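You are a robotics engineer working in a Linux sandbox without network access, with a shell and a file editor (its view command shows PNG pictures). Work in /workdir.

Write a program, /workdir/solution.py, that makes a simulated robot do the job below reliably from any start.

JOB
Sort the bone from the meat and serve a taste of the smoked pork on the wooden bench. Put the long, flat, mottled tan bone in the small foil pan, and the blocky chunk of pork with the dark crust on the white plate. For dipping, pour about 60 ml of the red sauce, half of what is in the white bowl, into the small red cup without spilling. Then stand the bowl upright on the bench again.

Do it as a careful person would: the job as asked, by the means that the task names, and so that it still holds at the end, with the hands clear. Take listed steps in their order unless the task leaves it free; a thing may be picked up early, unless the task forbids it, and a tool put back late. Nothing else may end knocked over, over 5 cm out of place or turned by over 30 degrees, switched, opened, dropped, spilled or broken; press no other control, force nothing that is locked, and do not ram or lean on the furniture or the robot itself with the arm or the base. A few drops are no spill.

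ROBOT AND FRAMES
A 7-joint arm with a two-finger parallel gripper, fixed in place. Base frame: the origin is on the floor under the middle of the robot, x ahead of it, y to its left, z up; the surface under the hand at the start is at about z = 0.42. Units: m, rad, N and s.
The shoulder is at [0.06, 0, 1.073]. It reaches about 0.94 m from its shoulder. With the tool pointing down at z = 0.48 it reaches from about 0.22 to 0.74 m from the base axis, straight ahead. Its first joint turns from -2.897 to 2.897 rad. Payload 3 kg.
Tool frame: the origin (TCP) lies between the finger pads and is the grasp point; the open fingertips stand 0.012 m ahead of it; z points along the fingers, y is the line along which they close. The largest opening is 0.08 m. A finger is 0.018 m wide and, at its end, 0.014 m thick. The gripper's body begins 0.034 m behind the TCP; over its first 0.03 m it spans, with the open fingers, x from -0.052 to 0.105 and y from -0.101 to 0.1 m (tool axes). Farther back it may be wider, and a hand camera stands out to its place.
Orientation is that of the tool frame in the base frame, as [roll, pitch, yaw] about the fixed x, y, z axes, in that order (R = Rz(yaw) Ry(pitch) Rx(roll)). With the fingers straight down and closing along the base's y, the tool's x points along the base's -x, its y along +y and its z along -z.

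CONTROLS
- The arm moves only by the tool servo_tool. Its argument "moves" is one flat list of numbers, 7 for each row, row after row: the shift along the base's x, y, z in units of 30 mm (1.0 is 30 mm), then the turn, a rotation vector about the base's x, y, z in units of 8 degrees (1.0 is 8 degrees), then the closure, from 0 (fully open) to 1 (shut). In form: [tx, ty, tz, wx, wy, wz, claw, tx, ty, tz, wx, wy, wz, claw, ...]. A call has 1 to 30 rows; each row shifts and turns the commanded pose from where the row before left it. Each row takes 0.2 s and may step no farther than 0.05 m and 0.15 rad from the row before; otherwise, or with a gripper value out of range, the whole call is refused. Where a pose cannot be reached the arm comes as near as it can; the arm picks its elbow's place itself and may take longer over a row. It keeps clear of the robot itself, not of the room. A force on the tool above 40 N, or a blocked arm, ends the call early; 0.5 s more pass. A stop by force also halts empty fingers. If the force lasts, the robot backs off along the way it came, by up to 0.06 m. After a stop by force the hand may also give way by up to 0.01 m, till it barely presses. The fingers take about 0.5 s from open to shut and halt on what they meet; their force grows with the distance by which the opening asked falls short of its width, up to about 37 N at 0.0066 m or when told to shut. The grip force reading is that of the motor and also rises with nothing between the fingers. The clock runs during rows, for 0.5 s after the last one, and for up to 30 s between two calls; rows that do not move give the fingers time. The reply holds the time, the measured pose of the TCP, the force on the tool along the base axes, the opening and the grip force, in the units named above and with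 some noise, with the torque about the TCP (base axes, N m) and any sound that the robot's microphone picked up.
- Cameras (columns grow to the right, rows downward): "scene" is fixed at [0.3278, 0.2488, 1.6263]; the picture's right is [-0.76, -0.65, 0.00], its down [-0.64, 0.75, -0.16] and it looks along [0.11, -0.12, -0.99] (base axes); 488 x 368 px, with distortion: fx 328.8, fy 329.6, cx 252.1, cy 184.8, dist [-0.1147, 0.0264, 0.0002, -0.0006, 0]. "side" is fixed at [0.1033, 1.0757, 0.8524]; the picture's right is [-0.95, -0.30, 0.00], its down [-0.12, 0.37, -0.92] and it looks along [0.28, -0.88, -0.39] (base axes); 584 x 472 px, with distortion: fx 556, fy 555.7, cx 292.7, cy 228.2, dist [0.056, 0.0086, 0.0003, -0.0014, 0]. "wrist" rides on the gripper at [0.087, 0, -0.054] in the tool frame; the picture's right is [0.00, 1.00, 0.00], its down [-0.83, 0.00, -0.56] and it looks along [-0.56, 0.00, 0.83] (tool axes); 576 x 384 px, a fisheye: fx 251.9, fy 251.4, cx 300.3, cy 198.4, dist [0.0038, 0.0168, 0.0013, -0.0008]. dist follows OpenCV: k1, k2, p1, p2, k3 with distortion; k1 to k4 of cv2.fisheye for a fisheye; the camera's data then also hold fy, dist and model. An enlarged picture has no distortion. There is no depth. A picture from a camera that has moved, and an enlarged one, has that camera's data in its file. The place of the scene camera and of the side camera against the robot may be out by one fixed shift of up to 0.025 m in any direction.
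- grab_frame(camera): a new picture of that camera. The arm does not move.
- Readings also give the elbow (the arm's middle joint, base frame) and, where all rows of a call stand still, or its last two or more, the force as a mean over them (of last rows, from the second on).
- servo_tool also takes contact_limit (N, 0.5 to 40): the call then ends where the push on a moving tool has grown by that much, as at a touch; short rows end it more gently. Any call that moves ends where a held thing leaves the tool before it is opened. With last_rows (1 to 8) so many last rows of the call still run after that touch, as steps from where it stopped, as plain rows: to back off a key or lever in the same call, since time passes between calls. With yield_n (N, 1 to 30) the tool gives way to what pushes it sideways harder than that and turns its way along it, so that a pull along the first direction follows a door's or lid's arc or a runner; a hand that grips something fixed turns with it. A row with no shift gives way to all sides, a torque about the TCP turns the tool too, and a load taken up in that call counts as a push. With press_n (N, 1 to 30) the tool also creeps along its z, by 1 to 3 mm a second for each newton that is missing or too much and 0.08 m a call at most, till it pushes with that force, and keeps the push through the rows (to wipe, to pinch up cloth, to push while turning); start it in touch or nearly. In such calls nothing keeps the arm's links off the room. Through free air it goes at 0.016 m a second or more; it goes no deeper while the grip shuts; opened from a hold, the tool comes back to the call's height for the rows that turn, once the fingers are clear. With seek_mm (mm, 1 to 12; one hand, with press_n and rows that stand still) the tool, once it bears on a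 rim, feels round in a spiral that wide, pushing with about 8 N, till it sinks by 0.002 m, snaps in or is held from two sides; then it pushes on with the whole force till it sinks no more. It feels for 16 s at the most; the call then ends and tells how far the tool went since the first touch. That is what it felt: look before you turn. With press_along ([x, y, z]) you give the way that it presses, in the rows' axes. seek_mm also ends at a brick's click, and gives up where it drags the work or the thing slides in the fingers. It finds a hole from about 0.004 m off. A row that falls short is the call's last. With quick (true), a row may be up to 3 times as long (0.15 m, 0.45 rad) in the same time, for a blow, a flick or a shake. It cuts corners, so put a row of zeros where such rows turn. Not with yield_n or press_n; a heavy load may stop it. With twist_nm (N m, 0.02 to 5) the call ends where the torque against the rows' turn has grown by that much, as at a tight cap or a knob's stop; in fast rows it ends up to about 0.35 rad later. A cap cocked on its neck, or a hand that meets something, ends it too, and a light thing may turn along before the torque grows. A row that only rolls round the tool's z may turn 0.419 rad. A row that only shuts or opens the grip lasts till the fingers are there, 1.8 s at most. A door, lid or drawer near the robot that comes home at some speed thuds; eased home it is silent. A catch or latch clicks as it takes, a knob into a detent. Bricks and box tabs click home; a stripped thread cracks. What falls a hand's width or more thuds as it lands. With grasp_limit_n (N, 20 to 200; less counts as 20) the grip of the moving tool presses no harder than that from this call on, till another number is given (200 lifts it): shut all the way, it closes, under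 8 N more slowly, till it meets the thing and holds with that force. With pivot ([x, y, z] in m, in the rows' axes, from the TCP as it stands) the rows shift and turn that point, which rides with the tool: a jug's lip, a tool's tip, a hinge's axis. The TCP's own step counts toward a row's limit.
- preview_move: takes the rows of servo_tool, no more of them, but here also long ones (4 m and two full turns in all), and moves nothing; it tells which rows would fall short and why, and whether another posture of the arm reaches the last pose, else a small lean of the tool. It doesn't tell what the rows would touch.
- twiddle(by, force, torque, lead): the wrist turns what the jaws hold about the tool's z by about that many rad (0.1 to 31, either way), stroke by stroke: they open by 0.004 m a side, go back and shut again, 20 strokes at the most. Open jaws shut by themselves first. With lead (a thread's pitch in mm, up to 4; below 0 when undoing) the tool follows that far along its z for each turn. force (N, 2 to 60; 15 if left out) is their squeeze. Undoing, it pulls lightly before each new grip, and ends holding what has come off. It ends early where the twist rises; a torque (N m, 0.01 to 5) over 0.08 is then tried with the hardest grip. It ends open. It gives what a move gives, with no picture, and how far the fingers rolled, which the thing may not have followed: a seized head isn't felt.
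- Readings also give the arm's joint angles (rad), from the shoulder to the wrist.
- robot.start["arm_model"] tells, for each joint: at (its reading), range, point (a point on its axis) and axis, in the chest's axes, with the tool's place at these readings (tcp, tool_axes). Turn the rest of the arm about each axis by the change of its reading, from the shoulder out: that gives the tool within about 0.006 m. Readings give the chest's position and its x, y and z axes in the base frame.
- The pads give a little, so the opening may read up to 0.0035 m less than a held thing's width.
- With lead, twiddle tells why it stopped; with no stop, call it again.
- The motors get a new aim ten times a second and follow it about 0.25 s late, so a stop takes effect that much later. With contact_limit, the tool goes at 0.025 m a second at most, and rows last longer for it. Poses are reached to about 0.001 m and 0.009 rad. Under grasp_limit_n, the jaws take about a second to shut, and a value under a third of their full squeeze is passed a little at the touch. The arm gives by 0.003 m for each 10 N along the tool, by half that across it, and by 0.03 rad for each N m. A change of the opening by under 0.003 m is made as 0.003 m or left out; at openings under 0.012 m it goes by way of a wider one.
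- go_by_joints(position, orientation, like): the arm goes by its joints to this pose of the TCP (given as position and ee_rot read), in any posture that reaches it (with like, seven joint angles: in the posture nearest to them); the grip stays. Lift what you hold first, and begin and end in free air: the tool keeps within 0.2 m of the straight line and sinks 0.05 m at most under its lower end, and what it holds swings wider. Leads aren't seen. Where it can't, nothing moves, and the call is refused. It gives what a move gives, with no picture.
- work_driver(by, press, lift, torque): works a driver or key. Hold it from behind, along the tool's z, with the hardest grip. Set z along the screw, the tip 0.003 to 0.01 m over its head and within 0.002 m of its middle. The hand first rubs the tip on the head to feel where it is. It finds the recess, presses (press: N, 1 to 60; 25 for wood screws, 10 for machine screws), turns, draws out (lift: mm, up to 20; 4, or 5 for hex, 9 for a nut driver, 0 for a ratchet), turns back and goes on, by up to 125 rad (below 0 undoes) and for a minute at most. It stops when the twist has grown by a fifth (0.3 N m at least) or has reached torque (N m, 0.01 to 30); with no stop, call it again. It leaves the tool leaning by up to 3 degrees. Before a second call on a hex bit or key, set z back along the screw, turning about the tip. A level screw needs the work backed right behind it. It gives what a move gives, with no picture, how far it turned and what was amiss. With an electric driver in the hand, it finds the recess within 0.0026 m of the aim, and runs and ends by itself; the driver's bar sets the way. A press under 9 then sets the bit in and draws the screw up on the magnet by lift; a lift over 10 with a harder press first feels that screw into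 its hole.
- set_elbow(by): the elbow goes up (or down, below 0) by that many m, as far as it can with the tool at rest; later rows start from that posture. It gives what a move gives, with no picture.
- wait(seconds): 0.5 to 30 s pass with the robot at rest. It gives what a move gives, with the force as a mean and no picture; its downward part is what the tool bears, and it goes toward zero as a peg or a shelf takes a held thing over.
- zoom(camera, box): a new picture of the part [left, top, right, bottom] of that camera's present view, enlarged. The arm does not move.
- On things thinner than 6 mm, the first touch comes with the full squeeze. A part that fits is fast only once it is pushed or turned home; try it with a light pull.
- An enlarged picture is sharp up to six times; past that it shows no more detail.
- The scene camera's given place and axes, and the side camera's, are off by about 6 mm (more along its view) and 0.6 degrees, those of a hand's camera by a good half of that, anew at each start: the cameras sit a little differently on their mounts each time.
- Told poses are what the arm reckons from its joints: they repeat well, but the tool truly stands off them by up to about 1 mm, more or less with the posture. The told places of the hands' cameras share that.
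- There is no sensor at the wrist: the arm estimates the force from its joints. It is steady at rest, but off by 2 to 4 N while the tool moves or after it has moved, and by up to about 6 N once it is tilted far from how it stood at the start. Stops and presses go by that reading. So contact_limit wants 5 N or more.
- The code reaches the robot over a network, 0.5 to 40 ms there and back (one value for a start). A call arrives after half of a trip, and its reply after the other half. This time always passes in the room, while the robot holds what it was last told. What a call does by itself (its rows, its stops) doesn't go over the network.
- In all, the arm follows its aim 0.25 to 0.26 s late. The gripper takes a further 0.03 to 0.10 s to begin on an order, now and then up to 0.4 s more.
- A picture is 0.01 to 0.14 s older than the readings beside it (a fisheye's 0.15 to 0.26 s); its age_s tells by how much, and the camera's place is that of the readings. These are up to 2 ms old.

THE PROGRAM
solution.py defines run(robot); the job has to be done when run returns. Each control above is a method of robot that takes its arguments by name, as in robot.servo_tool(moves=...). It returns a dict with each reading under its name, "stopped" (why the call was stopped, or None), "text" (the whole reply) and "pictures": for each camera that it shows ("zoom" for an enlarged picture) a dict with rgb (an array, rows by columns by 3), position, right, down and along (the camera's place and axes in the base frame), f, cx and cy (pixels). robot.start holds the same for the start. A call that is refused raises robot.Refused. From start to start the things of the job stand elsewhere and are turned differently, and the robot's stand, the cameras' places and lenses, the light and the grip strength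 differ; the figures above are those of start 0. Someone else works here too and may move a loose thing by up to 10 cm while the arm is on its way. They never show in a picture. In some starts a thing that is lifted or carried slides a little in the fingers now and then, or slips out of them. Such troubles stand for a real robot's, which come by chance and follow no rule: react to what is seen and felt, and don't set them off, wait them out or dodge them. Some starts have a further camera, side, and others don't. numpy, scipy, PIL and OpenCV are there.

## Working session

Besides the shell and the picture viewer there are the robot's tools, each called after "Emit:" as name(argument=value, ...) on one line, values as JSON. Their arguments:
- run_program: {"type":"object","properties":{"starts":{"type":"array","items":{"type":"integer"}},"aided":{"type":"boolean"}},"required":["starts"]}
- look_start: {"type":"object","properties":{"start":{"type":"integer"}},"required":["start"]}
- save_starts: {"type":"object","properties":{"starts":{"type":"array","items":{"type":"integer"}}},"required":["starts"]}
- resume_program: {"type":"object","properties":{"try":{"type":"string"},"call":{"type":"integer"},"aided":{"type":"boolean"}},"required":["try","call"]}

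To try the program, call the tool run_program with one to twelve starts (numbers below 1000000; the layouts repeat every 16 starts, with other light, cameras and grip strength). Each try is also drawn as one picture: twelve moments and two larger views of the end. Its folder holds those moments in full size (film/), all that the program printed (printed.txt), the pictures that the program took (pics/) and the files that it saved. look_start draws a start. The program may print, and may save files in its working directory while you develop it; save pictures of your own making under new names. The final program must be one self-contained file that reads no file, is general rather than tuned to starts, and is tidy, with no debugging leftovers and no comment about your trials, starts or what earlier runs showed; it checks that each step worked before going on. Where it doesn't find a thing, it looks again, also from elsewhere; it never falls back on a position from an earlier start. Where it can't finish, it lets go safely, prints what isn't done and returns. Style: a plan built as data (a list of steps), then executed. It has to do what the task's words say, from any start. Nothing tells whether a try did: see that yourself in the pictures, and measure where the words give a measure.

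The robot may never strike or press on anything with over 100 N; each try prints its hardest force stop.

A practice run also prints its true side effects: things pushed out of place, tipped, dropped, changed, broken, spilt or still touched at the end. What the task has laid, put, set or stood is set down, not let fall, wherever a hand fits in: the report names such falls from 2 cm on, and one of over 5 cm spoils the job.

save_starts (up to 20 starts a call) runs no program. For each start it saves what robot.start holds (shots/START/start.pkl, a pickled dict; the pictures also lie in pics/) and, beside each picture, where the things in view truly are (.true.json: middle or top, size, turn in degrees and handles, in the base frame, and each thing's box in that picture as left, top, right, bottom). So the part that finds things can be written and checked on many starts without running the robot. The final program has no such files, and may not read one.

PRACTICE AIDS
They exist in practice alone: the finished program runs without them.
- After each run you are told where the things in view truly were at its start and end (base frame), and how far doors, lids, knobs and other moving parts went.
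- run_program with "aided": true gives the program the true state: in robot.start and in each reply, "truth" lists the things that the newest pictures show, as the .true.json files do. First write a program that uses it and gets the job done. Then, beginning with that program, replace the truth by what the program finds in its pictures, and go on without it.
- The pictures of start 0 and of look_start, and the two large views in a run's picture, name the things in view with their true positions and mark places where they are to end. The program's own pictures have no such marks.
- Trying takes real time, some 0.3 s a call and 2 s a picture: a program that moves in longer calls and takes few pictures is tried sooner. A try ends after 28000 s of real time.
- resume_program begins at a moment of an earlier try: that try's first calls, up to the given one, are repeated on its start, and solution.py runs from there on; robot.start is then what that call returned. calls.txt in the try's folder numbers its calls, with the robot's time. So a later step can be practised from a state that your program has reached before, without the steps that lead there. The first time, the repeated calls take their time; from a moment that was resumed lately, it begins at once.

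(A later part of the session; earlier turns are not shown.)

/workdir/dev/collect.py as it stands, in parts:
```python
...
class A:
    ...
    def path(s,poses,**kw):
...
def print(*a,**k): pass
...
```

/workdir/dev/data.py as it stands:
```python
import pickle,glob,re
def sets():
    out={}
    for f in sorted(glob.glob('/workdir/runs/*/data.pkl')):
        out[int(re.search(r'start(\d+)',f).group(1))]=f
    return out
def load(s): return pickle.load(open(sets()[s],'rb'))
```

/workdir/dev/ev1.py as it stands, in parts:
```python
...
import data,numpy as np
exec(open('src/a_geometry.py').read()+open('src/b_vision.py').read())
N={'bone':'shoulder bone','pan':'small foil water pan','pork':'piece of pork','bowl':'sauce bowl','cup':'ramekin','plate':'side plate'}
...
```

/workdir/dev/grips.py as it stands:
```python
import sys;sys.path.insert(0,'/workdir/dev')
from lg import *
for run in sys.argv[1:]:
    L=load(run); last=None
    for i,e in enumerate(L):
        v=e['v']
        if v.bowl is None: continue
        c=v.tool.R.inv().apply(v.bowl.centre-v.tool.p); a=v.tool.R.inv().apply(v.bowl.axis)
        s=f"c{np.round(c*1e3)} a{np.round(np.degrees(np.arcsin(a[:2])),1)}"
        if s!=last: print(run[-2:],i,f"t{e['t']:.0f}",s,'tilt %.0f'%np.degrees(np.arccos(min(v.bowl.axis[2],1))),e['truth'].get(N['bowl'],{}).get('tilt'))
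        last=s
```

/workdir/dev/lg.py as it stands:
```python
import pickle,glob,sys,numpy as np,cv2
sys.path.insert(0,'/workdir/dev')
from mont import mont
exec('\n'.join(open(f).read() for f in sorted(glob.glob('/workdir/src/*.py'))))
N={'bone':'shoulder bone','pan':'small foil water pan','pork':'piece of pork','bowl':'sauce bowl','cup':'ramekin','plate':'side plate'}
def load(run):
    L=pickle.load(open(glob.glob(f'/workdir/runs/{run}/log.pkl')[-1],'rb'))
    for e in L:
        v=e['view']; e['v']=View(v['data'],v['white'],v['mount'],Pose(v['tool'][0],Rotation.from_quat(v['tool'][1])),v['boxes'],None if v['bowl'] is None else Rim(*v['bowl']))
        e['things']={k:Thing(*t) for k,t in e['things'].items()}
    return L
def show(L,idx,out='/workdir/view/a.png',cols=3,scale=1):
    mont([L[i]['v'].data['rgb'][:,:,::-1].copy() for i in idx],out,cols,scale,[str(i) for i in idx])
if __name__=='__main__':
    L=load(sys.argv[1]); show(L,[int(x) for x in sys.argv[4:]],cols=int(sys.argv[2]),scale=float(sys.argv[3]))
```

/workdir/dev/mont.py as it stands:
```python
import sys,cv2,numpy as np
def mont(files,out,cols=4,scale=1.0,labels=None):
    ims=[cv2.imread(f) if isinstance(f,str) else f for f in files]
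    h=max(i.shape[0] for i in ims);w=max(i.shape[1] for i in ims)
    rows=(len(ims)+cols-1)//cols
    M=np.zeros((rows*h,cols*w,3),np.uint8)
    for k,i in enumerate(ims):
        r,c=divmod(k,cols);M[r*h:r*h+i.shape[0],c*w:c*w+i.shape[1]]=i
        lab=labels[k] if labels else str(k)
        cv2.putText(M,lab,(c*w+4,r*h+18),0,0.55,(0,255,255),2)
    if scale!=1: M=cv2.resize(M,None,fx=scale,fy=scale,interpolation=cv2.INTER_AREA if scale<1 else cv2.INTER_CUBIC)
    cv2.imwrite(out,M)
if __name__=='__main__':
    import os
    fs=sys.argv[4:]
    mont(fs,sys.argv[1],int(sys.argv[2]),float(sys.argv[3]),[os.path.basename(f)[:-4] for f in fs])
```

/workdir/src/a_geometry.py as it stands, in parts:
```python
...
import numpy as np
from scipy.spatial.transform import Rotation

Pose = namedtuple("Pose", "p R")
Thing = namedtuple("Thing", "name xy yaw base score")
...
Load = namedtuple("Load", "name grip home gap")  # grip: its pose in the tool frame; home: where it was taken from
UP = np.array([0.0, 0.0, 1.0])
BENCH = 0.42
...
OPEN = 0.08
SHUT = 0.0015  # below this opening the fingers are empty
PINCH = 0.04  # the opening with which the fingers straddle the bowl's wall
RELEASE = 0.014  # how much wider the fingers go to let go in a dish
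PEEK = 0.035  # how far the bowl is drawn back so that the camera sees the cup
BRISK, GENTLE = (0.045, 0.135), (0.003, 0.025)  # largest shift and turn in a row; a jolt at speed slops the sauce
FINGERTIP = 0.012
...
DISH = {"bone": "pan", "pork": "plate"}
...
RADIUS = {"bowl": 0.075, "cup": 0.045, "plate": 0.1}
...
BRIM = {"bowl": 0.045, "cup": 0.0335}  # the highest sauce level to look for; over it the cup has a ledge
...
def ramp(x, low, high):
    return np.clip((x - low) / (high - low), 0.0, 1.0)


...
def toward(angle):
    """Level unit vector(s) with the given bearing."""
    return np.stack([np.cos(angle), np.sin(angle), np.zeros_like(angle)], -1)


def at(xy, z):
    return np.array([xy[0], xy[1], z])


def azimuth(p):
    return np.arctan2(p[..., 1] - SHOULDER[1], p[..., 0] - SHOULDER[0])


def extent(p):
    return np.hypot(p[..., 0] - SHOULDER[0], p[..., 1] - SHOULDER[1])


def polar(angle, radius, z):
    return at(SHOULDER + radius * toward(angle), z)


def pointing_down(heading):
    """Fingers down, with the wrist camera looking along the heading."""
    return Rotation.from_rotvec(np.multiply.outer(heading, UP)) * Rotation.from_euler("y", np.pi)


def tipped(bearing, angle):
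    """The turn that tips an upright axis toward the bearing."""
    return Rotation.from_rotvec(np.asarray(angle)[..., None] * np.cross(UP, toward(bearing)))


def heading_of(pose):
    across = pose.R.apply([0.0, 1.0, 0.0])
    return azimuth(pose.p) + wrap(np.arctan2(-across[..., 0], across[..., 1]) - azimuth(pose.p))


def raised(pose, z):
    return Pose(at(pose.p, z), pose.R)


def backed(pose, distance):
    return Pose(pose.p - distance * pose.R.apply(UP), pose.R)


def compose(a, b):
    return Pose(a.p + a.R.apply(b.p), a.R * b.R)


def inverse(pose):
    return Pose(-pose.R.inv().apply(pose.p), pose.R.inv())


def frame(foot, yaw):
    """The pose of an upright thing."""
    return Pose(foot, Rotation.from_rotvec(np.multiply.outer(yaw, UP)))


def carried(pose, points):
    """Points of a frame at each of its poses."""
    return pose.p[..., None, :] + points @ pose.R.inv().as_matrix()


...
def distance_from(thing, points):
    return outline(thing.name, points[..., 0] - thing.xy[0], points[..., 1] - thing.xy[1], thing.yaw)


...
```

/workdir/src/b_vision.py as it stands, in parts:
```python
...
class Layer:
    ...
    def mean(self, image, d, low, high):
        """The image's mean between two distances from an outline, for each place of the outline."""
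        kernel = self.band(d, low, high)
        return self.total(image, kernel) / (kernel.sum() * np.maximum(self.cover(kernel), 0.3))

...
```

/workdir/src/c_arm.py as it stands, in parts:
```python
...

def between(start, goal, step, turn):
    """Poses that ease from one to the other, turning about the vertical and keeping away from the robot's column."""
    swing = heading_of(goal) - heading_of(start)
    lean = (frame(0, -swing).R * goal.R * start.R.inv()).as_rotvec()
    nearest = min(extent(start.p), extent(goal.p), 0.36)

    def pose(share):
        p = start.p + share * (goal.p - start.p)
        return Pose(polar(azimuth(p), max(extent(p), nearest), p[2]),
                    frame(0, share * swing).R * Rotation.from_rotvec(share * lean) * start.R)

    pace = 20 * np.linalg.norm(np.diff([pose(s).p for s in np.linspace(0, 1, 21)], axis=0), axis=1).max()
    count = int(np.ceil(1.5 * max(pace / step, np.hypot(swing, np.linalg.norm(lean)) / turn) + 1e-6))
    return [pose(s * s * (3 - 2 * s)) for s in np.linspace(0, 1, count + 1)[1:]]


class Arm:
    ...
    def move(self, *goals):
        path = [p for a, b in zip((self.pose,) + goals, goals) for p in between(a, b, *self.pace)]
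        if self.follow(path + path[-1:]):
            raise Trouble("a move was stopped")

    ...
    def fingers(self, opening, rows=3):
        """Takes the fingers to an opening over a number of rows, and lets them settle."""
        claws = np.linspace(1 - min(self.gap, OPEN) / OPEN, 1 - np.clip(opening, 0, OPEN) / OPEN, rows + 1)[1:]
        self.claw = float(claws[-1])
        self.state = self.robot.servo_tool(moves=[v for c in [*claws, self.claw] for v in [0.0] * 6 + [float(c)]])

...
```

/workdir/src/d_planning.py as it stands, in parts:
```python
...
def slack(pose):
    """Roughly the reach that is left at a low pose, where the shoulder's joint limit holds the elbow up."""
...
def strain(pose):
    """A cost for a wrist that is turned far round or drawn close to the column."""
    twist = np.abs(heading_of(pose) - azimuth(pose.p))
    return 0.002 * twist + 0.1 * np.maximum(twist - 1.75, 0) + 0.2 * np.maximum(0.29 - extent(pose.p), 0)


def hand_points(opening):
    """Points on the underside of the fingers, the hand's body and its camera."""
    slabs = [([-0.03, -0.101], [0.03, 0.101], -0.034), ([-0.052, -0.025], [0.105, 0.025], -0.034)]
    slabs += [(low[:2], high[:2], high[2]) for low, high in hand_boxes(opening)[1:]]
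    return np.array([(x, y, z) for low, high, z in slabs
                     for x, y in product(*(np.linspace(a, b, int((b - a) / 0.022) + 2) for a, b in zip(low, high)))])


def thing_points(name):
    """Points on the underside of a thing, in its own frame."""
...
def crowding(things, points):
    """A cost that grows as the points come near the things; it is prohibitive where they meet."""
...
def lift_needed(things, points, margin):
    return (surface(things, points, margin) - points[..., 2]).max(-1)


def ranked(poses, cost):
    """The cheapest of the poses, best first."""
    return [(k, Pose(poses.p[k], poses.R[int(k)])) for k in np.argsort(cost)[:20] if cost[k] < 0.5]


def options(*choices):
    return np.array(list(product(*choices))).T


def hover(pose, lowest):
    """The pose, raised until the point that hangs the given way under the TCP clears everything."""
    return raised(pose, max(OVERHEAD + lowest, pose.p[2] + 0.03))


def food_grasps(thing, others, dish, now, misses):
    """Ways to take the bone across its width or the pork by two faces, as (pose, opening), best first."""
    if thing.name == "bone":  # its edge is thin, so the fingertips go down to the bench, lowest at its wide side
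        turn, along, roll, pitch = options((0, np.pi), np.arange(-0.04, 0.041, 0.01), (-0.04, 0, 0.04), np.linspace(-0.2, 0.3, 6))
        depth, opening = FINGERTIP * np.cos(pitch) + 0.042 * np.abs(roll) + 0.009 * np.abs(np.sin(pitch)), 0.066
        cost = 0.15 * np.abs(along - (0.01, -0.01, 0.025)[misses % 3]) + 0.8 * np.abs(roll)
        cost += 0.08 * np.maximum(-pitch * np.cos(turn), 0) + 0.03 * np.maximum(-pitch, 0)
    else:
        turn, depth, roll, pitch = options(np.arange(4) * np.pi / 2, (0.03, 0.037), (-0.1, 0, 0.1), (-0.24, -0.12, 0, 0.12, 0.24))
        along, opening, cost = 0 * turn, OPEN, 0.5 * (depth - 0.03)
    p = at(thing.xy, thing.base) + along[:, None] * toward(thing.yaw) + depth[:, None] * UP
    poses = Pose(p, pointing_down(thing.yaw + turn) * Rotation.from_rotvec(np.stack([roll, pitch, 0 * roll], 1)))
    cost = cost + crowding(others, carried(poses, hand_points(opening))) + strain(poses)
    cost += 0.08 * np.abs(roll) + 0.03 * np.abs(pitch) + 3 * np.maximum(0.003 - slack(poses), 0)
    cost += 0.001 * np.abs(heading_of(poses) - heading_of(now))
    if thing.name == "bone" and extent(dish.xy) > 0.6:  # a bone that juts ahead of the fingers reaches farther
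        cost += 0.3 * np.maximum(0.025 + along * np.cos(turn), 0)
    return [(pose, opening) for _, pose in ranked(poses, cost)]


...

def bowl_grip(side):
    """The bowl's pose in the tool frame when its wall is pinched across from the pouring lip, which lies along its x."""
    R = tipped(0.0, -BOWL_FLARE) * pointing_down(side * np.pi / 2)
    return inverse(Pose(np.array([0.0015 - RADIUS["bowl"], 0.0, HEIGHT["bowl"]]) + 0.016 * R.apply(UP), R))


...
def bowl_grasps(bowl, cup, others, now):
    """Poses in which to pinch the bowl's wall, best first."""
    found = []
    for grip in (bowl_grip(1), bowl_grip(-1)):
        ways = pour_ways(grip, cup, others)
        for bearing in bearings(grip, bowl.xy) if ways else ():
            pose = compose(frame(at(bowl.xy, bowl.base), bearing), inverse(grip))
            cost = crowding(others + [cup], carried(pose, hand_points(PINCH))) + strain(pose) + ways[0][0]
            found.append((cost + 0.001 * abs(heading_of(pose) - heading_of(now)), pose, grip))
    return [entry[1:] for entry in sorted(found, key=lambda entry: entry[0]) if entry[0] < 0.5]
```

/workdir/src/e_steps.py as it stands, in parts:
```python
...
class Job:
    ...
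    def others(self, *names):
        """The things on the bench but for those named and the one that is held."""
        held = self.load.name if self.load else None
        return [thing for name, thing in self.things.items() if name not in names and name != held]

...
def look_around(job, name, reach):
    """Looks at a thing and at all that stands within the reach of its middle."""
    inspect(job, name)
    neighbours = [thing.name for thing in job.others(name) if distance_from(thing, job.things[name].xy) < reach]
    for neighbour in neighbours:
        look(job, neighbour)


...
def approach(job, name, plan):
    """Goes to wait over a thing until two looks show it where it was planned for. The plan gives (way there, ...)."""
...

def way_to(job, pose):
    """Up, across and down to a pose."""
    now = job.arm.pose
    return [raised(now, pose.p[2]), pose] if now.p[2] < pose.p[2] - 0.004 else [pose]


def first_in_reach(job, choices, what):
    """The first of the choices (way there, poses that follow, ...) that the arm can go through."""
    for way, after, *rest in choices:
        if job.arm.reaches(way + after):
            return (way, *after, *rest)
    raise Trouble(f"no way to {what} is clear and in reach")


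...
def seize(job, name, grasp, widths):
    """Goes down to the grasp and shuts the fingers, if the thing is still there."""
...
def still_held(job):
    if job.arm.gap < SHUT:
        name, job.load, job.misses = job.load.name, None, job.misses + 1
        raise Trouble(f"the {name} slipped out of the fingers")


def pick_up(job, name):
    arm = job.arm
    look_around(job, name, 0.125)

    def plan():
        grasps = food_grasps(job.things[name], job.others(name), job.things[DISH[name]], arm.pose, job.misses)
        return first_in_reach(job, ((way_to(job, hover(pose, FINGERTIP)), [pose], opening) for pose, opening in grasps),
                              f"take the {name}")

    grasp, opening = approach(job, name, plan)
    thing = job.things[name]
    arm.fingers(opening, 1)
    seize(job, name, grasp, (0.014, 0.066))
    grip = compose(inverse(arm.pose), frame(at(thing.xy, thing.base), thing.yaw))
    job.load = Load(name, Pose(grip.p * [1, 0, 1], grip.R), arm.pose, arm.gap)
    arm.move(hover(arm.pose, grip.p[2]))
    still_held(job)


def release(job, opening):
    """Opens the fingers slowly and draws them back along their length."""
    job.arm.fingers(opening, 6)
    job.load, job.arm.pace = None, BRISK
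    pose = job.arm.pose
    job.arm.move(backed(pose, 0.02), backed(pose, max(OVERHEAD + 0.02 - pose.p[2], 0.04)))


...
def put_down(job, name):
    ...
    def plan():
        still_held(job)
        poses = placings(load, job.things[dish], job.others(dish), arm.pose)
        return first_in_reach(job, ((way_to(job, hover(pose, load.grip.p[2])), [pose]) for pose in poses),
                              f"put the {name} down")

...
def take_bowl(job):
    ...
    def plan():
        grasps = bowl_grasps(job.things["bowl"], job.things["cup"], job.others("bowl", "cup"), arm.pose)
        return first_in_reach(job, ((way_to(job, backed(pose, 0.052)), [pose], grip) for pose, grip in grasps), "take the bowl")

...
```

```bash
cd /workdir && for s in 33 35 36 37 40 45; do echo "$s: $(grep ' sauce ' runs/019_start$s/log.txt | awk '{printf "%s %.0f; ", $3, $4}') maxtilt $(grep 'rim.*bowl' runs/019_start$s/log.txt | sed 's/.*tilt \([0-9.]*\).*/\1/' | sort -n | tail -1)"; done; python3 dev/grips.py 019_start36 019_start35 | awk '{k=$1 $4 $5 $6 $7; if(k!=l)print; l=k}' | head -40; for s in 35 36 40 45; do awk '/== pick_up \(.bone/{f=1} /== take_bowl/{f=0} f' runs/019_start$s/log.txt | grep -v see | grep -E "gap0.0[2-5]|stopped" | cut -c1-125; echo; done
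```

```text
33: bowl 113; cup 44; cup 60; bowl 52; cup 58;  maxtilt 42.1
35: bowl 113; cup 43; cup 61; bowl 50; cup 58;  maxtilt 42.2
36: bowl 113; cup 43; cup 60; bowl 50; cup 57;  maxtilt 42.6
37: bowl 116; cup 35; cup 60; bowl 45; cup 60;  maxtilt 43.4
40: bowl 113; cup 44; cup 59; bowl 52; cup 56;  maxtilt 42.2
45: bowl 111; cup 46; cup 58; bowl 47; cup 56;  maxtilt 41.8
36 36 t148 c[ -0. -71.   2.] a[ -0. -14.] tilt 1 5
36 37 t156 c[  4. -68.   3.] a[  1.7 -18. ] tilt 0 1
36 38 t172 c[  4. -68.   4.] a[  1.6 -17.4] tilt 25 26
36 40 t174 c[  4. -67.   4.] a[  1.6 -17.8] tilt 25 25
36 43 t180 c[  4. -68.   3.] a[  1.6 -17.8] tilt 30 30
36 44 t183 c[  4. -67.   3.] a[  1.5 -17.7] tilt 33 32
36 46 t187 c[  4. -68.   4.] a[  1.5 -17.6] tilt 37 37
36 47 t190 c[  4. -67.   3.] a[  1.4 -17.7] tilt 39 39
36 48 t228 c[  4. -68.   4.] a[  1.3 -17.3] tilt 0 1
36 51 t260 c[  4. -67.   3.] a[  1.9 -17.8] tilt 25 25
36 55 t271 c[  4. -68.   4.] a[  1.3 -17.4] tilt 38 38
36 58 t316 c[  4. -67.   3.] a[  1.6 -17.5] tilt 0 1
35 38 t150 c[ -0. -71.   2.] a[ -0. -14.] tilt 1 5
35 39 t157 c[  3. -69.   5.] a[  1.2 -18.2] tilt 0 0
35 40 t176 c[  3. -68.   5.] a[  1.5 -18.4] tilt 25 25
35 43 t183 c[  4. -68.   6.] a[  3.2 -18.2] tilt 30 30
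35 44 t185 c[  4. -68.   7.] a[  3.  -17.9] tilt 32 33
35 45 t187 c[  4. -68.   6.] a[  3.4 -18.2] tilt 35 35
35 46 t190 c[  5. -68.   6.] a[  3.1 -18. ] tilt 37 37
35 47 t192 c[  5. -68.   7.] a[  2.8 -17.7] tilt 39 40
35 48 t231 c[  5. -68.   6.] a[  3. -18.] tilt 0 1
35 51 t263 c[  6. -67.   6.] a[  5.  -18.1] tilt 25 25
35 54 t270 c[  6. -68.   7.] a[  4.7 -18. ] tilt 36 36
35 55 t273 c[  6. -67.   7.] a[  4.8 -18. ] tilt 38 38
35 56 t275 c[  6. -67.   6.] a[  4.7 -17.9] tilt 40 40
35 58 t317 c[  6. -68.   7.] a[  4.5 -17.5] tilt 0 0
   #32 t57.2 n7 p[0.4917, 0.322, 0.4321] e[-3.142, 0.002, -2.862] F[0.9, 0.0, 1.7] gap0.066 0.1 stopped in row 7: the force o
   #33 t59.7 n7 p[0.4916, 0.3219, 0.4323] e[-3.142, 0.002, -2.862] F[0.7, -0.6, 1.0] gap0.0317 42.7  []
   #34 t61.0 n4 p[0.492, 0.322, 0.5142] e[-3.14, -0.003, -2.862] F[-0.3, 0.5, -1.0] gap0.0317 42.9  []
   #36 t65.5 n19 p[0.6572, 0.2656, 0.5135] e[3.056, -0.01, 1.871] F[-0.9, 1.0, -0.2] gap0.0311 39.9  []
   #39 t67.3 n2 p[0.6576, 0.2734, 0.5147] e[3.067, -0.014, 1.87] F[0.6, -0.6, -0.4] gap0.0311 39.8  []
   #42 t69.1 n2 p[0.6573, 0.2659, 0.5145] e[3.066, -0.016, 1.871] F[1.3, 1.2, -0.3] gap0.0311 40.0  []
   #45 t70.9 n2 p[0.6572, 0.2732, 0.5137] e[3.056, -0.007, 1.87] F[0.0, -0.2, 1.0] gap0.0311 40.0  []
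   #49 t77.8 n24 p[0.657, 0.2736, 0.447] e[3.06, -0.014, 1.88] F[0.4, 0.2, 0.3] gap0.0311 40.1  []
   #50 t81.0 n7 p[0.6567, 0.2736, 0.447] e[3.068, -0.012, 1.878] F[0.4, -1.0, 0.9] gap0.0461 0.0  []
   #51 t82.3 n4 p[0.6518, 0.2706, 0.5216] e[3.068, -0.012, 1.878] F[-0.5, -1.0, -0.3] gap0.0461 0.0  []
   #52 t87.5 n23 p[0.6593, 0.3109, 0.6097] e[3.138, -0.005, -2.656] F[0.3, 0.2, -0.7] gap0.0461 0.1  []
   #54 t92.0 n12 p[0.6315, 0.018, 0.6099] e[3.141, 0.005, -3.11] F[-0.5, 0.6, 0.2] gap0.0461 0.1  []
   #56 t94.8 n8 p[0.512, -0.0797, 0.6098] e[-3.14, -0.001, 2.964] F[1.5, 0.1, 0.3] gap0.0461 0.2  []
   #59 t97.1 n8 p[0.6291, 0.022, 0.5145] e[-3.14, 0.002, 2.405] F[0.7, -1.3, 0.4] gap0.0461 0.0  []
   #66 t109.1 n7 p[0.6292, 0.0218, 0.4497] e[-3.141, -0.007, 2.405] F[0.9, 0.8, 1.1] gap0.0517 42.5  []
   #67 t110.4 n4 p[0.6296, 0.0216, 0.5311] e[3.142, -0.004, 2.407] F[0.9, 1.2, -1.5] gap0.0517 43.1  []
   #69 t114.0 n15 p[0.5745, -0.387, 0.5319] e[-3.14, -0.007, 2.498] F[1.7, 1.5, -1.6] gap0.0517 42.3  []
   #72 t115.1 n2 p[0.5733, -0.382, 0.5315] e[-3.14, -0.007, 2.498] F[2.7, 0.2, -2.6] gap0.0517 41.9  []
   #76 t121.2 n27 p[0.5736, -0.382, 0.4569] e[-3.14, -0.007, 2.506] F[-0.1, -0.6, -0.2] gap0.0517 42.3  []

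   #30 t57.5 n6 p[0.5901, -0.0527, 0.434] e[-3.1, -0.002, -2.441] F[-1.0, -0.2, -1.6] gap0.066 0.4 stopped in row 5: the forc
   #31 t59.6 n7 p[0.59, -0.0528, 0.4337] e[-3.1, -0.002, -2.441] F[-1.0, -0.3, -2.3] gap0.0332 32.2  []
   #32 t61.0 n4 p[0.5899, -0.0527, 0.516] e[-3.1, -0.002, -2.441] F[-2.0, -1.1, -1.3] gap0.033 31.8  []
   #34 t63.0 n7 p[0.6981, -0.1854, 0.5156] e[-3.026, 0.028, -2.175] F[-1.2, -4.2, -2.9] gap0.033 31.2  []
   #38 t69.8 n23 p[0.6977, -0.1854, 0.4506] e[-3.023, 0.021, -2.176] F[-1.8, -1.7, -1.4] gap0.033 32.0  []
   #39 t73.0 n7 p[0.6981, -0.1853, 0.4509] e[-3.023, 0.021, -2.174] F[-1.5, -1.5, -0.8] gap0.048 0.0  []
   #40 t74.4 n4 p[0.6906, -0.1815, 0.5218] e[-3.021, 0.021, -2.177] F[-2.3, -0.7, -1.8] gap0.048 0.1  []
   #41 t78.3 n17 p[0.718, -0.1696, 0.6097] e[-3.14, 0.003, 2.889] F[-1.4, -2.7, -1.4] gap0.048 0.1  []
   #43 t82.5 n10 p[0.5404, -0.2938, 0.6101] e[3.136, -0.002, 2.59] F[-2.3, -2.7, -3.0] gap0.048 0.2  []
   #45 t85.7 n10 p[0.718, -0.1708, 0.6099] e[-3.138, 0.0, 2.887] F[-1.9, -0.1, -2.8] gap0.048 0.0  []
   #47 t89.5 n12 p[0.4321, -0.1778, 0.6103] e[3.134, 0.002, 2.696] F[-0.1, -1.6, -1.4] gap0.048 0.1  []
   #50 t91.8 n8 p[0.5424, -0.2922, 0.5138] e[-3.135, -0.001, -3.0] F[0.2, -3.0, -0.6] gap0.048 0.1  []
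   #57 t103.1 n7 p[0.5431, -0.2916, 0.4572] e[3.14, -0.002, -3.002] F[-0.8, -2.1, -2.3] gap0.0513 32.9  []
   #58 t104.5 n4 p[0.5419, -0.2916, 0.5391] e[3.141, 0.002, -3.002] F[-2.6, -1.6, -3.0] gap0.0513 32.8  []
   #60 t108.8 n19 p[0.155, -0.5188, 0.5388] e[-3.14, 0.0, 1.754] F[-2.2, -1.3, -4.0] gap0.0513 32.7  []
   #63 t110.0 n2 p[0.1598, -0.5182, 0.5397] e[3.135, 0.0, 1.754] F[-2.6, -1.6, -3.8] gap0.0513 32.6  []
   #67 t116.2 n27 p[0.1597, -0.518, 0.4637] e[-3.14, -0.004, 1.763] F[0.0, -1.9, -1.4] gap0.0513 32.9  []

   #30 t50.8 n6 p[0.3675, 0.3906, 0.4339] e[-3.14, 0.201, 3.073] F[-0.6, 1.4, 1.0] gap0.0659 0.1 stopped in row 6: the force 
   #31 t52.9 n7 p[0.3674, 0.3895, 0.434] e[3.142, 0.201, 3.073] F[-0.6, 1.7, 0.0] gap0.0292 33.2  []
   #32 t54.2 n4 p[0.3669, 0.3894, 0.5233] e[-3.14, 0.201, 3.073] F[0.0, 0.7, -1.7] gap0.0292 33.4  []
   #34 t58.8 n20 p[0.6243, 0.3218, 0.5228] e[3.14, 0.199, -1.529] F[-1.2, 2.1, -0.9] gap0.0292 32.8  []
   #38 t66.2 n27 p[0.6244, 0.3223, 0.4473] e[3.14, 0.197, -1.52] F[-0.2, 0.6, -1.2] gap0.0292 32.7  []
   #39 t69.1 n7 p[0.624, 0.3225, 0.447] e[3.138, 0.197, -1.52] F[-0.6, 0.3, 0.1] gap0.0428 0.0  []
   #40 t70.5 n4 p[0.6251, 0.3071, 0.5207] e[3.138, 0.197, -1.52] F[0.3, 1.2, -1.9] gap0.0428 0.1  []
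   #41 t74.0 n15 p[0.6307, 0.3706, 0.6102] e[-3.138, -0.005, -2.565] F[0.3, 0.5, -1.0] gap0.0428 0.1  []
   #43 t78.0 n10 p[0.6361, 0.1401, 0.6103] e[3.14, 0.004, -2.899] F[-1.2, 1.5, 0.2] gap0.0428 0.0  []
   #45 t81.1 n10 p[0.6286, 0.3714, 0.6101] e[3.14, 0.0, -2.57] F[0.6, -0.4, -1.3] gap0.0428 0.0  []
   #48 t84.4 n10 p[0.6311, 0.1428, 0.5137] e[3.141, -0.002, -2.304] F[0.5, 1.5, 0.0] gap0.0428 0.0  []
   #55 t96.2 n7 p[0.6307, 0.1431, 0.4512] e[-3.137, 0.0, -2.302] F[1.2, 0.8, 2.7] gap0.0511 32.8  []
   #56 t97.5 n4 p[0.6305, 0.1436, 0.5322] e[-3.14, 0.001, -2.304] F[0.7, 2.2, -3.3] gap0.0511 33.4  []
   #58 t101.6 n18 p[0.4338, -0.2964, 0.5337] e[-3.136, 0.002, 2.478] F[-0.8, 1.3, -1.9] gap0.0511 33.2  []
   #61 t102.6 n2 p[0.4323, -0.2897, 0.5329] e[-3.136, 0.002, 2.478] F[-0.8, -0.3, -1.5] gap0.0511 32.6  []
   #65 t108.8 n27 p[0.4319, -0.2895, 0.4574] e[-3.136, 0.002, 2.478] F[-0.6, 0.5, -2.1] gap0.0511 33.0  []

   #30 t56.0 n7 p[0.4588, 0.4404, 0.4346] e[-3.106, -0.194, -1.747] F[-0.5, -2.8, 1.5] gap0.0661 0.0 stopped in row 7: the fo
   #31 t58.1 n7 p[0.4587, 0.4403, 0.4344] e[-3.106, -0.195, -1.747] F[0.0, -2.1, 0.3] gap0.0302 40.7  []
   #32 t59.4 n4 p[0.4588, 0.4404, 0.5236] e[-3.106, -0.194, -1.747] F[-0.6, -0.3, -0.4] gap0.0302 41.0  []
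   #34 t61.4 n7 p[0.6058, 0.3581, 0.5233] e[-3.027, -0.168, -1.419] F[-2.1, -1.2, -1.2] gap0.0302 40.8  []
   #38 t68.7 n26 p[0.6063, 0.3589, 0.451] e[-3.03, -0.168, -1.41] F[0.7, -1.7, 0.5] gap0.0302 40.3  []
   #39 t71.9 n7 p[0.6064, 0.359, 0.4511] e[-3.028, -0.168, -1.41] F[0.8, -1.8, 1.4] gap0.0451 0.0  []
   #40 t73.3 n4 p[0.5954, 0.3688, 0.5201] e[-3.028, -0.168, -1.41] F[-0.3, -1.4, 1.1] gap0.0451 0.0  []
   #41 t77.2 n17 p[0.617, 0.3206, 0.6098] e[3.138, -0.005, -2.62] F[-0.1, -0.9, 0.4] gap0.0451 0.0  []
   #43 t82.6 n17 p[0.6815, -0.1182, 0.61] e[-3.14, 0.002, 2.953] F[0.9, 0.0, 0.0] gap0.0451 0.0  []
   #46 t84.8 n5 p[0.6939, -0.1124, 0.5137] e[3.135, 0.003, 2.898] F[-0.5, -1.1, 1.1] gap0.0451 0.0  []
   #53 t96.3 n7 p[0.6935, -0.1134, 0.4506] e[-3.138, 0.002, 2.897] F[-0.7, -0.7, 1.6] gap0.0524 40.3  []
   #54 t97.7 n4 p[0.693, -0.113, 0.5322] e[-3.138, 0.002, 2.897] F[1.8, -0.9, -1.9] gap0.0524 40.3  []
   #56 t100.6 n12 p[0.4201, -0.2462, 0.5325] e[3.14, -0.005, 2.544] F[0.9, -2.4, -1.7] gap0.0512 34.3  []
   #59 t101.7 n2 p[0.4283, -0.2447, 0.5325] e[-3.138, 0.005, 2.553] F[-0.6, -2.4, -1.4] gap0.0512 34.8  []
   #63 t107.9 n27 p[0.4295, -0.2448, 0.4572] e[-3.138, 0.003, 2.564] F[1.3, -1.4, 0.8] gap0.0512 34.6  []
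```

```bash
cd /workdir && python3 - <<'E'
def sub(f,a,b):
    s=open(f).read(); assert s.count(a)==1,(f,a,s.count(a)); open(f,'w').write(s.replace(a,b))
A,C,D,E='src/a_geometry.py','src/c_arm.py','src/d_planning.py','src/e_steps.py'
sub(A,"from scipy.spatial.transform import Rotation","from scipy.spatial import ConvexHull\nfrom scipy.spatial.transform import Rotation")
sub(A,"BRISK, GENTLE = (0.045, 0.135), (0.003, 0.025)  # largest shift and turn in a row; a jolt at speed slops the sauce",
"# The largest shift and turn in a row: with an empty hand, with food and with the bowl of sauce.\nBRISK, STEADY, GENTLE = (0.045, 0.135), (0.025, 0.1), (0.003, 0.025)")
sub(C,'''def between(start, goal, step, turn):
    """Poses that ease from one to the other, turning about the vertical and keeping away from the robot's column."""
    swing = heading_of(goal) - heading_of(start)
    lean = (frame(0, -swing).R * goal.R * start.R.inv()).as_rotvec()
    nearest = min(extent(start.p), extent(goal.p), 0.36)

    def pose(share):
        p = start.p + share * (goal.p - start.p)
        return Pose(polar(azimuth(p), max(extent(p), nearest), p[2]),
                    frame(0, share * swing).R * Rotation.from_rotvec(share * lean) * start.R)

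    pace = 20 * np.linalg.norm(np.diff([pose(s).p for s in np.linspace(0, 1, 21)], axis=0), axis=1).max()
    count = int(np.ceil(1.5 * max(pace / step, np.hypot(swing, np.linalg.norm(lean)) / turn) + 1e-6))
    return [pose(s * s * (3 - 2 * s)) for s in np.linspace(0, 1, count + 1)[1:]]
''','''def blend(start, goal, share):
    """A pose on the way from one to the other, which turns about the vertical and keeps away from the robot's column."""
    swing = heading_of(goal) - heading_of(start)
    lean = (frame(0, -swing).R * goal.R * start.R.inv()).as_rotvec()
    p = start.p + share * (goal.p - start.p)
    return Pose(polar(azimuth(p), max(extent(p), min(extent(start.p), extent(goal.p), 0.36)), p[2]),
                frame(0, share * swing).R * Rotation.from_rotvec(share * lean) * start.R)


def between(start, goal, step, turn):
    """Poses that ease from one to the other, no farther apart than the step and the turn."""
    marks = [blend(start, goal, share) for share in np.linspace(0, 1, 21)]
    rows = max(max(np.linalg.norm(b.p - a.p) / step, (b.R * a.R.inv()).magnitude() / turn) for a, b in zip(marks, marks[1:]))
    return [blend(start, goal, s * s * (3 - 2 * s)) for s in np.linspace(0, 1, int(30 * rows) + 2)[1:]]
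''')
sub(D,'''def ranked(poses, cost):
    """The cheapest of the poses, best first."""
    return [(k, Pose(poses.p[k], poses.R[int(k)])) for k in np.argsort(cost)[:20] if cost[k] < 0.5]
''','''def ranked(poses, cost):
    """The cheapest of the poses as (cost, pose), best first."""
    return [(cost[k], Pose(poses.p[k], poses.R[int(k)])) for k in np.argsort(cost)[:30] if cost[k] < 0.5]


def cheapest_first(entries):
    return [entry[1:] for entry in sorted(entries, key=lambda entry: entry[0]) if entry[0] < 0.5]
''')
s=open(D).read()
i,j=s.index("def food_grasps"),s.index("def bowl_grip")
s=s[:i]+'''def grasps(thing, others, now, misses):
    """Poses in which to take the bone across its width or the pork by two faces, as (cost, pose), best first."""
    if thing.name == "bone":  # its edge is thin, so the fingertips go down to the bench, lowest at its wide side
        turn, along, roll, pitch = options((0, np.pi), np.arange(-0.04, 0.041, 0.01), (-0.04, 0, 0.04), np.linspace(-0.2, 0.3, 6))
        depth = FINGERTIP * np.cos(pitch) + 0.042 * np.abs(roll) + 0.009 * np.abs(np.sin(pitch))
        cost = 0.15 * np.abs(along - (0.01, -0.01, 0.025)[misses % 3]) + 0.8 * np.abs(roll)
        cost += 0.04 * np.maximum(-pitch * np.cos(turn), 0) + 0.03 * np.maximum(-pitch, 0)
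    else:
        turn, depth, roll, pitch = options(np.arange(4) * np.pi / 2, (0.03, 0.037), (-0.1, 0, 0.1), (-0.24, -0.12, 0, 0.12, 0.24))
        along, cost = 0 * turn, 0.5 * (depth - 0.03)
    p = at(thing.xy, thing.base) + along[:, None] * toward(thing.yaw) + depth[:, None] * UP
    poses = Pose(p, pointing_down(thing.yaw + turn) * Rotation.from_rotvec(np.stack([roll, pitch, 0 * roll], 1)))
    give = 0.005 if thing.base > BENCH else 0.0  # in a dish the hand may touch its floor
    cost += crowding(others, carried(poses, hand_points(OPENING[thing.name])) + give * UP) + strain(poses)
    cost += 0.08 * np.abs(roll) + 0.03 * np.abs(pitch) + 3 * np.maximum(0.003 - slack(poses), 0)
    return ranked(poses, cost + 0.001 * np.abs(heading_of(poses) - heading_of(now)))


def taken(thing, pose, gap):
    """The thing as a load, drawn to the middle between fingers that have shut at the pose."""
    grip = compose(inverse(pose), frame(at(thing.xy, thing.base), thing.yaw))
    return Load(thing.name, Pose(grip.p * [1, 0, 1], grip.R), pose, gap)


def placings(load, dish, others, now):
    """Poses in which the load lies in the dish, or hangs as little over it as can be, as (cost, pose), best first."""
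    shifts = np.arange(-0.04, 0.041, 0.01)
    turn, x, y, lean = options(np.radians(np.arange(-100, 101, 10 if load.name == "bone" else 25)), shifts, shifts,
                               (0, 0.08, 0.16) if load.name == "bone" else (0, 0.05))
    outward = azimuth(dish.xy)
    yaw = outward + turn - heading_of(inverse(load.grip))
    lying = frame(at(dish.xy, BENCH) + np.stack([x, y, 0 * x], 1), yaw)
    lying = Pose(lying.p, tipped(outward, -lean) * lying.R)
    poses, body = compose(lying, inverse(load.grip)), carried(lying, thing_points(load.name))
    hand = carried(poses, hand_points(load.gap + RELEASE))
    rests = lift_needed([dish], body, 0.0)
    lift = np.max([rests, lift_needed([dish] + others, hand, 0.005) + 0.003, -slack(poses) / 0.72], 0)
    cost = lift + np.maximum(lift - rests - 0.012, 0) + lift_needed([dish], body, 0.005) + 0.08 * np.hypot(x, y)
    cost += 0.02 * lean + strain(poses) + 0.001 * np.abs(heading_of(poses) - heading_of(now))
    return ranked(Pose(poses.p + lift[:, None] * UP, poses.R), cost)


def food_grasps(thing, dish, others, now, misses):
    """The grasps, best first by how well the thing can then be laid in the dish."""
    found = []
    for cost, pose in grasps(thing, others + [dish], now, misses):
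        ways = placings(taken(thing, pose, 0.045), dish, others, pose)
        found.append((cost + (ways[0][0] if ways else 0.3), pose))
    return [pose for pose, in cheapest_first(found)]


def detour(start, goal, things):
    """Poses on the way, set aside so that a load that slips would land among the things and not in the sauce."""
    marks = [blend(start, goal, share) for share in np.linspace(0, 1, 5)]
    sideways = np.cross(UP, goal.p - start.p)
    if np.linalg.norm(sideways) < 0.1:
        return []
    offsets = options([0.0], *[np.arange(-0.2, 0.201, 0.025)] * 3, [0.0]).T
    corners = np.array([mark.p for mark in marks]) + offsets[..., None] * sideways / np.linalg.norm(sideways)
    legs = np.diff(corners, axis=1)
    points = corners[:, :-1, None] + np.linspace(0.05, 0.95, 10)[:, None] * legs[:, :, None]
    ring = toward(np.linspace(0, 2 * np.pi, 12, endpoint=False))[:, :2]
    sides = ConvexHull(np.concatenate([thing.xy + RADIUS.get(thing.name, 0.08) * ring for thing in things])).equations
    outside = (points[..., :2] @ sides[:, :2].T + sides[:, 2]).max(-1)
    risk = ramp(outside, -0.05, 0.0) + 5 * np.maximum(outside, 0) + 3 * ramp(np.abs(extent(points) - 0.5), 0.2, 0.23)
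    risk += sum(ramp(distance_from(thing, points), 0.055, 0.015) for thing in things if thing.name in BRIM)
    best = np.argmin((np.linalg.norm(legs, axis=-1) * (0.1 + risk.mean(-1))).sum(-1))
    return [Pose(corners[best, k], marks[k].R) for k in (1, 2, 3)]


'''+s[j:]
open(D,'w').write(s)
sub(D,"    return [entry[1:] for entry in sorted(found, key=lambda entry: entry[0]) if entry[0] < 0.5]\n","    return cheapest_first(found)\n")
sub(A,"PINCH = 0.04  # the opening with which the fingers straddle the bowl's wall\n",'OPENING = {"bone": 0.066, "pork": OPEN, "bowl": 0.04}  # with which the fingers go round a thing, or the bowl\'s wall\n')
for f in (D,E):
    s=open(f).read().replace("PINCH",'OPENING["bowl"]'); open(f,'w').write(s)
sub(E,'''def way_to(job, pose):
    """Up, across and down to a pose."""
    now = job.arm.pose
    return [raised(now, pose.p[2]), pose] if now.p[2] < pose.p[2] - 0.004 else [pose]
''','''def way_to(job, pose):
    """Up, across and down to a pose; food is carried round the bowl and the cup."""
    now = job.arm.pose
    way = [raised(now, pose.p[2])] if now.p[2] < pose.p[2] - 0.004 else []
    if job.load:
        way += detour(way[0] if way else now, pose, job.others())
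    return way + [pose]
''')
sub(E,'''        name, job.load, job.misses = job.load.name, None, job.misses + 1
''','''        name, job.load, job.misses = job.load.name, None, job.misses + 1
        job.things[name] = job.things[name]._replace(xy=job.arm.pose.p[:2], base=BENCH)
''')
s=open(E).read()
i,j=s.index("def pick_up"),s.index("def release")
s=s[:i]+'''def pick_up(job, name):
    arm, dish = job.arm, DISH[name]
    look_around(job, name, 0.125)

    def plan():
        poses = food_grasps(job.things[name], job.things[dish], job.others(name, dish), arm.pose, job.misses)
        return first_in_reach(job, ((way_to(job, hover(pose, FINGERTIP)), [pose]) for pose in poses), f"take the {name}")

    grasp, = approach(job, name, plan)
    arm.fingers(OPENING[name], 1)
    seize(job, name, grasp, (0.018, 0.066))
    job.load, arm.pace = taken(job.things[name], arm.pose, arm.gap), STEADY
    arm.move(hover(arm.pose, job.load.grip.p[2]))
    still_held(job)


'''+s[j:]
open(E,'w').write(s)
sub(E,"""        poses = placings(load, job.things[dish], job.others(dish), arm.pose)
        return first_in_reach(job, ((way_to(job, hover(pose, load.grip.p[2])), [pose]) for pose in poses),""","""        poses = placings(load, job.things[dish], job.others(dish), arm.pose)
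        return first_in_reach(job, ((way_to(job, hover(pose, load.grip.p[2])), [pose]) for _, pose in poses),""")
sub(E,"""        grasps = bowl_grasps(job.things["bowl"], job.things["cup"], job.others("bowl", "cup"), arm.pose)
        return first_in_reach(job, ((way_to(job, backed(pose, 0.052)), [pose], grip) for pose, grip in grasps), "take the bowl")""",
"""        ways = bowl_grasps(job.things["bowl"], job.things["cup"], job.others("bowl", "cup"), arm.pose)
        return first_in_reach(job, ((way_to(job, backed(pose, 0.052)), [pose], grip) for pose, grip in ways), "take the bowl")""")
E
cat > dev/ev5.py <<'E'
import sys,time;sys.path.insert(0,'dev')
import data,numpy as np
from mont import mont
exec('\n'.join(open(f'src/{f}.py').read() for f in('a_geometry','b_vision','c_arm','d_planning')))
N={'bone':'shoulder bone','pan':'small foil water pan','pork':'piece of pork','bowl':'sauce bowl','cup':'ramekin','plate':'side plate'}
d=np.degrees; ims=[]
def px(p): return (int((0.7-p[1])*300),int((0.9-p[0])*300))
for s in range(16,32):
    T=data.load(s)[3][2]; th={n:Thing(n,np.array(T[N[n]]['centre'][:2]),np.radians(T[N[n]]['yaw']),BENCH,1) for n in N}
    im=np.full((290,420,3),255,np.uint8)
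    b=[t for k,t in T.items() if 'bench' in k][0]; y=np.radians(b['yaw'])
    cv2.polylines(im,[np.array([px(np.array(b['centre'])+u*b['size'][0]/2*toward(y)+v*b['size'][1]/2*toward(y+np.pi/2)) for u,v in((1,1),(1,-1),(-1,-1),(-1,1))])],True,(0,0,0))
    X,Y=np.meshgrid(0.9-np.arange(290)/300,0.7-np.arange(420)/300,indexing='ij')
    for n,t in th.items(): im[distance_from(t,np.stack([X,Y],-1))<0]={'bowl':(80,80,255),'cup':(0,0,200),'bone':(80,170,220),'pork':(30,50,90)}.get(n,(200,200,200))
    o=[];t0=time.time()
    for n,dish in(('bone','pan'),('pork','plate')):
        oth=[t for k,t in th.items() if k not in(n,dish)]; now=Pose(at(th[n].xy,.6),pointing_down(azimuth(th[n].xy)))
        g=food_grasps(th[n],th[dish],oth,now,0)[0]
        L=taken(th[n],g,.04 if n=='bone' else .05); grip=L.grip
        hp=carried(g,hand_points(OPENING[n]))
        p=placings(L,th[dish],oth,g)[0][1]
        w=compose(p,grip); b=carried(w,thing_points(n))
        way=[hover(g,grip.p[2])]; way+=detour(way[0],hover(p,grip.p[2]),oth+[th[dish]])+[p]
        cv2.polylines(im,[np.array([px(q.p) for q in way])],False,(255,0,0))
        if n=='bone': o.append(f"rp{np.round((pointing_down(heading_of(g)).inv()*g.R).as_rotvec()[:2],2)} al{(g.p[:2]-th[n].xy)@toward(th[n].yaw)[:2]*1e3:3.0f} tw{d(heading_of(g)-azimuth(g.p)):4.0f} off{grip.p[0]*1e3:4.0f} crowd {crowding(oth+[th[dish]],hp):.3f} sl{slack(g)*1e3:4.0f} -> tw{d(heading_of(p)-azimuth(p.p)):4.0f} tilt{d(np.arccos(min(1,w.R.apply(UP)[2]))):3.0f} off{np.linalg.norm(w.p[:2]-th[dish].xy)*1e3:3.0f} z{(w.p[2]-BENCH)*1e3:3.0f} drop{-lift_needed([th[dish]],b,0)*1e3:3.0f} |")
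        del th[n]
    print(s,*o,f"{time.time()-t0:.1f}s"); ims.append(im)
mont(ims,'view/a.png',4,1,[str(s) for s in range(16,32)])
E
python3 dev/ev5.py
```

```text
Traceback (most recent call last):
  File "/workdir/dev/ev5.py", line 12, in <module>
    cv2.polylines(im,[np.array([px(np.array(b['centre'])+u*b['size'][0]/2*toward(y)+v*b['size'][1]/2*toward(y+np.pi/2)) for u,v in((1,1),(1,-1),(-1,-1),(-1,1))])],True,(0,0,0))
                                            ~^^^^^^^^^^
KeyError: 'centre'
```

View /workdir/view/a.png

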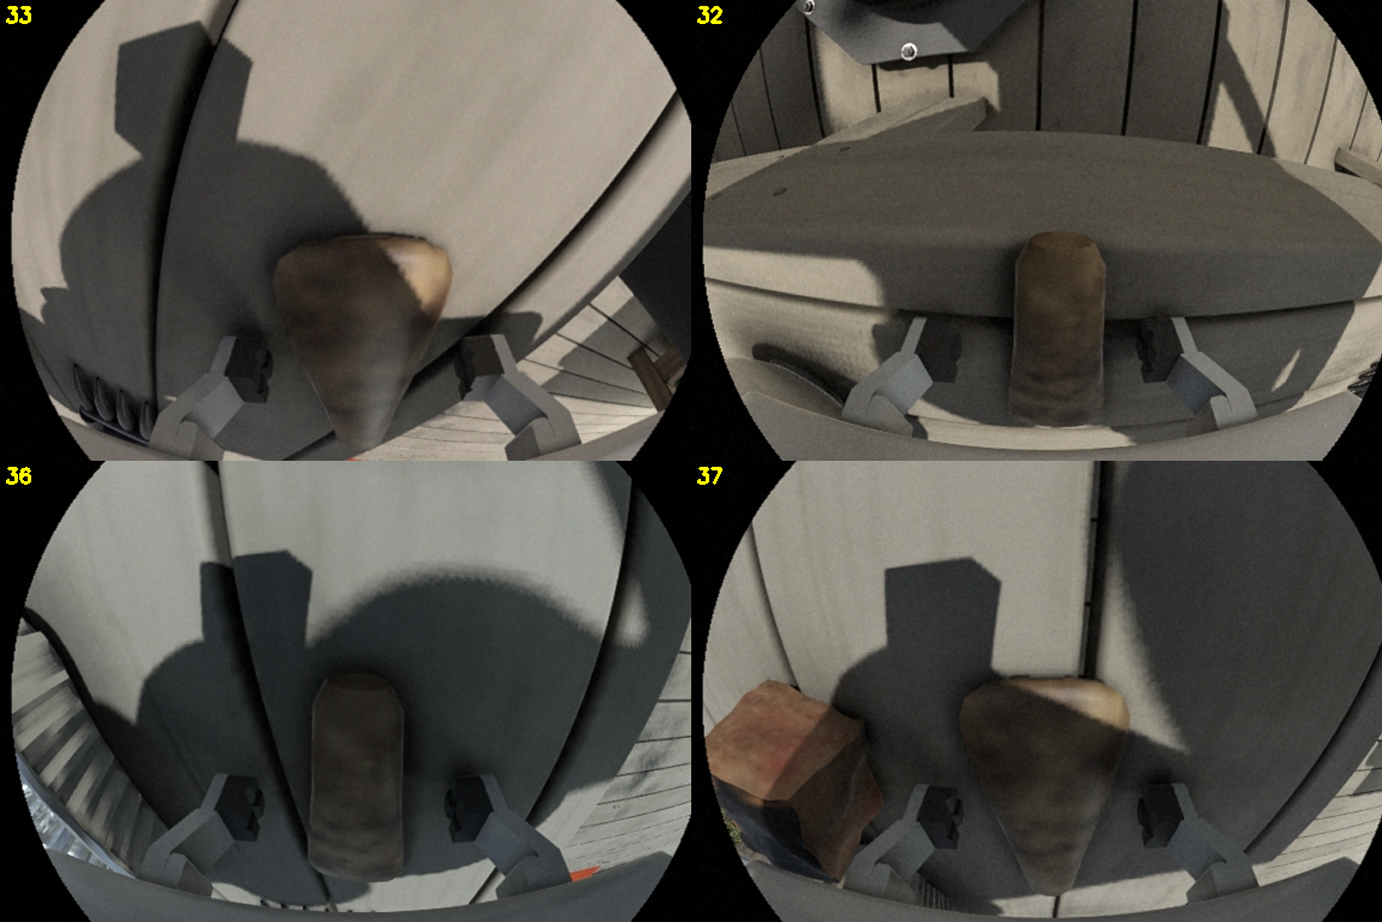

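```bash
cd /workdir && python3 - <<'E'
import sys;sys.path.insert(0,'dev')
import data
T=data.load(16)[3][2]; print([t for k,t in T.items() if 'bench' in k])
E
sed -i "s/np.array(b\['centre'\])/np.array(b.get('top',b.get('top_centre')))/" dev/ev5.py; python3 dev/ev5.py
```

```text
[{'name': 'right deck bench', 'top': [0.49, 0.15, 0.42], 'size': [1.0, 0.32], 'yaw': -90.0}]
16 rp[-0.  0.] al-10 tw -35 off -10 crowd 0.000 sl  82 -> tw  30 tilt  0 off  0 z  8 drop  6 | 2.7s
17 rp[0. 0.] al 10 tw  91 off -10 crowd 0.000 sl  81 -> tw  61 tilt  0 off  0 z  8 drop  6 | 2.7s
18 rp[0. 0.] al 20 tw -44 off  20 crowd 0.002 sl  73 -> tw  58 tilt  0 off  0 z  9 drop  7 | 2.6s
19 rp[-0. -0.] al-40 tw -21 off  40 crowd 0.002 sl  45 -> tw -97 tilt  5 off 10 z 20 drop 17 | 2.5s
20 rp[0.04 0.  ] al-40 tw  48 off -40 crowd 0.059 sl  57 -> tw  53 tilt  5 off 10 z 19 drop 13 | 1.7s
21 rp[ 0.04 -0.2 ] al-40 tw  52 off  42 crowd 0.029 sl  62 -> tw  57 tilt  0 off 42 z 25 drop  1 | 1.2s
22 rp[0. 0.] al-40 tw -57 off -40 crowd 0.000 sl  57 -> tw  53 tilt  5 off  0 z 17 drop 12 | 2.5s
23 rp[0. 0.] al-40 tw -26 off -40 crowd 0.000 sl  39 -> tw  64 tilt  5 off 10 z 21 drop 16 | 2.5s
24 rp[ 0.  -0.2] al-40 tw -56 off -37 crowd 0.029 sl  65 -> tw  53 tilt  0 off  0 z 19 drop 17 | 1.6s
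25 rp[ 0.  -0.2] al-40 tw -36 off -37 crowd 0.029 sl  81 -> tw  53 tilt  0 off  0 z 19 drop 17 | 2.2s
26 rp[0.  0.1] al 30 tw -46 off  29 crowd 0.014 sl  52 -> tw -98 tilt  0 off 10 z 19 drop 17 | 2.7s
27 rp[0. 0.] al 10 tw -41 off -10 crowd 0.000 sl  85 -> tw -30 tilt  0 off  0 z  9 drop  7 | 2.6s
28 rp[-0. -0.] al 40 tw -83 off -40 crowd 0.006 sl  82 -> tw -22 tilt  0 off  0 z  7 drop  5 | 2.9s
29 rp[0.04 0.2 ] al-40 tw  33 off  36 crowd 0.014 sl  11 -> tw  56 tilt  9 off  0 z 19 drop  9 | 2.0s
30 rp[-0.  0.] al 30 tw -51 off  30 crowd 0.000 sl  40 -> tw -98 tilt  5 off 10 z 14 drop 10 | 2.7s
31 rp[-0. -0.] al 20 tw -75 off -20 crowd 0.000 sl  85 -> tw  72 tilt  0 off  0 z 11 drop  9 | 2.8s
```

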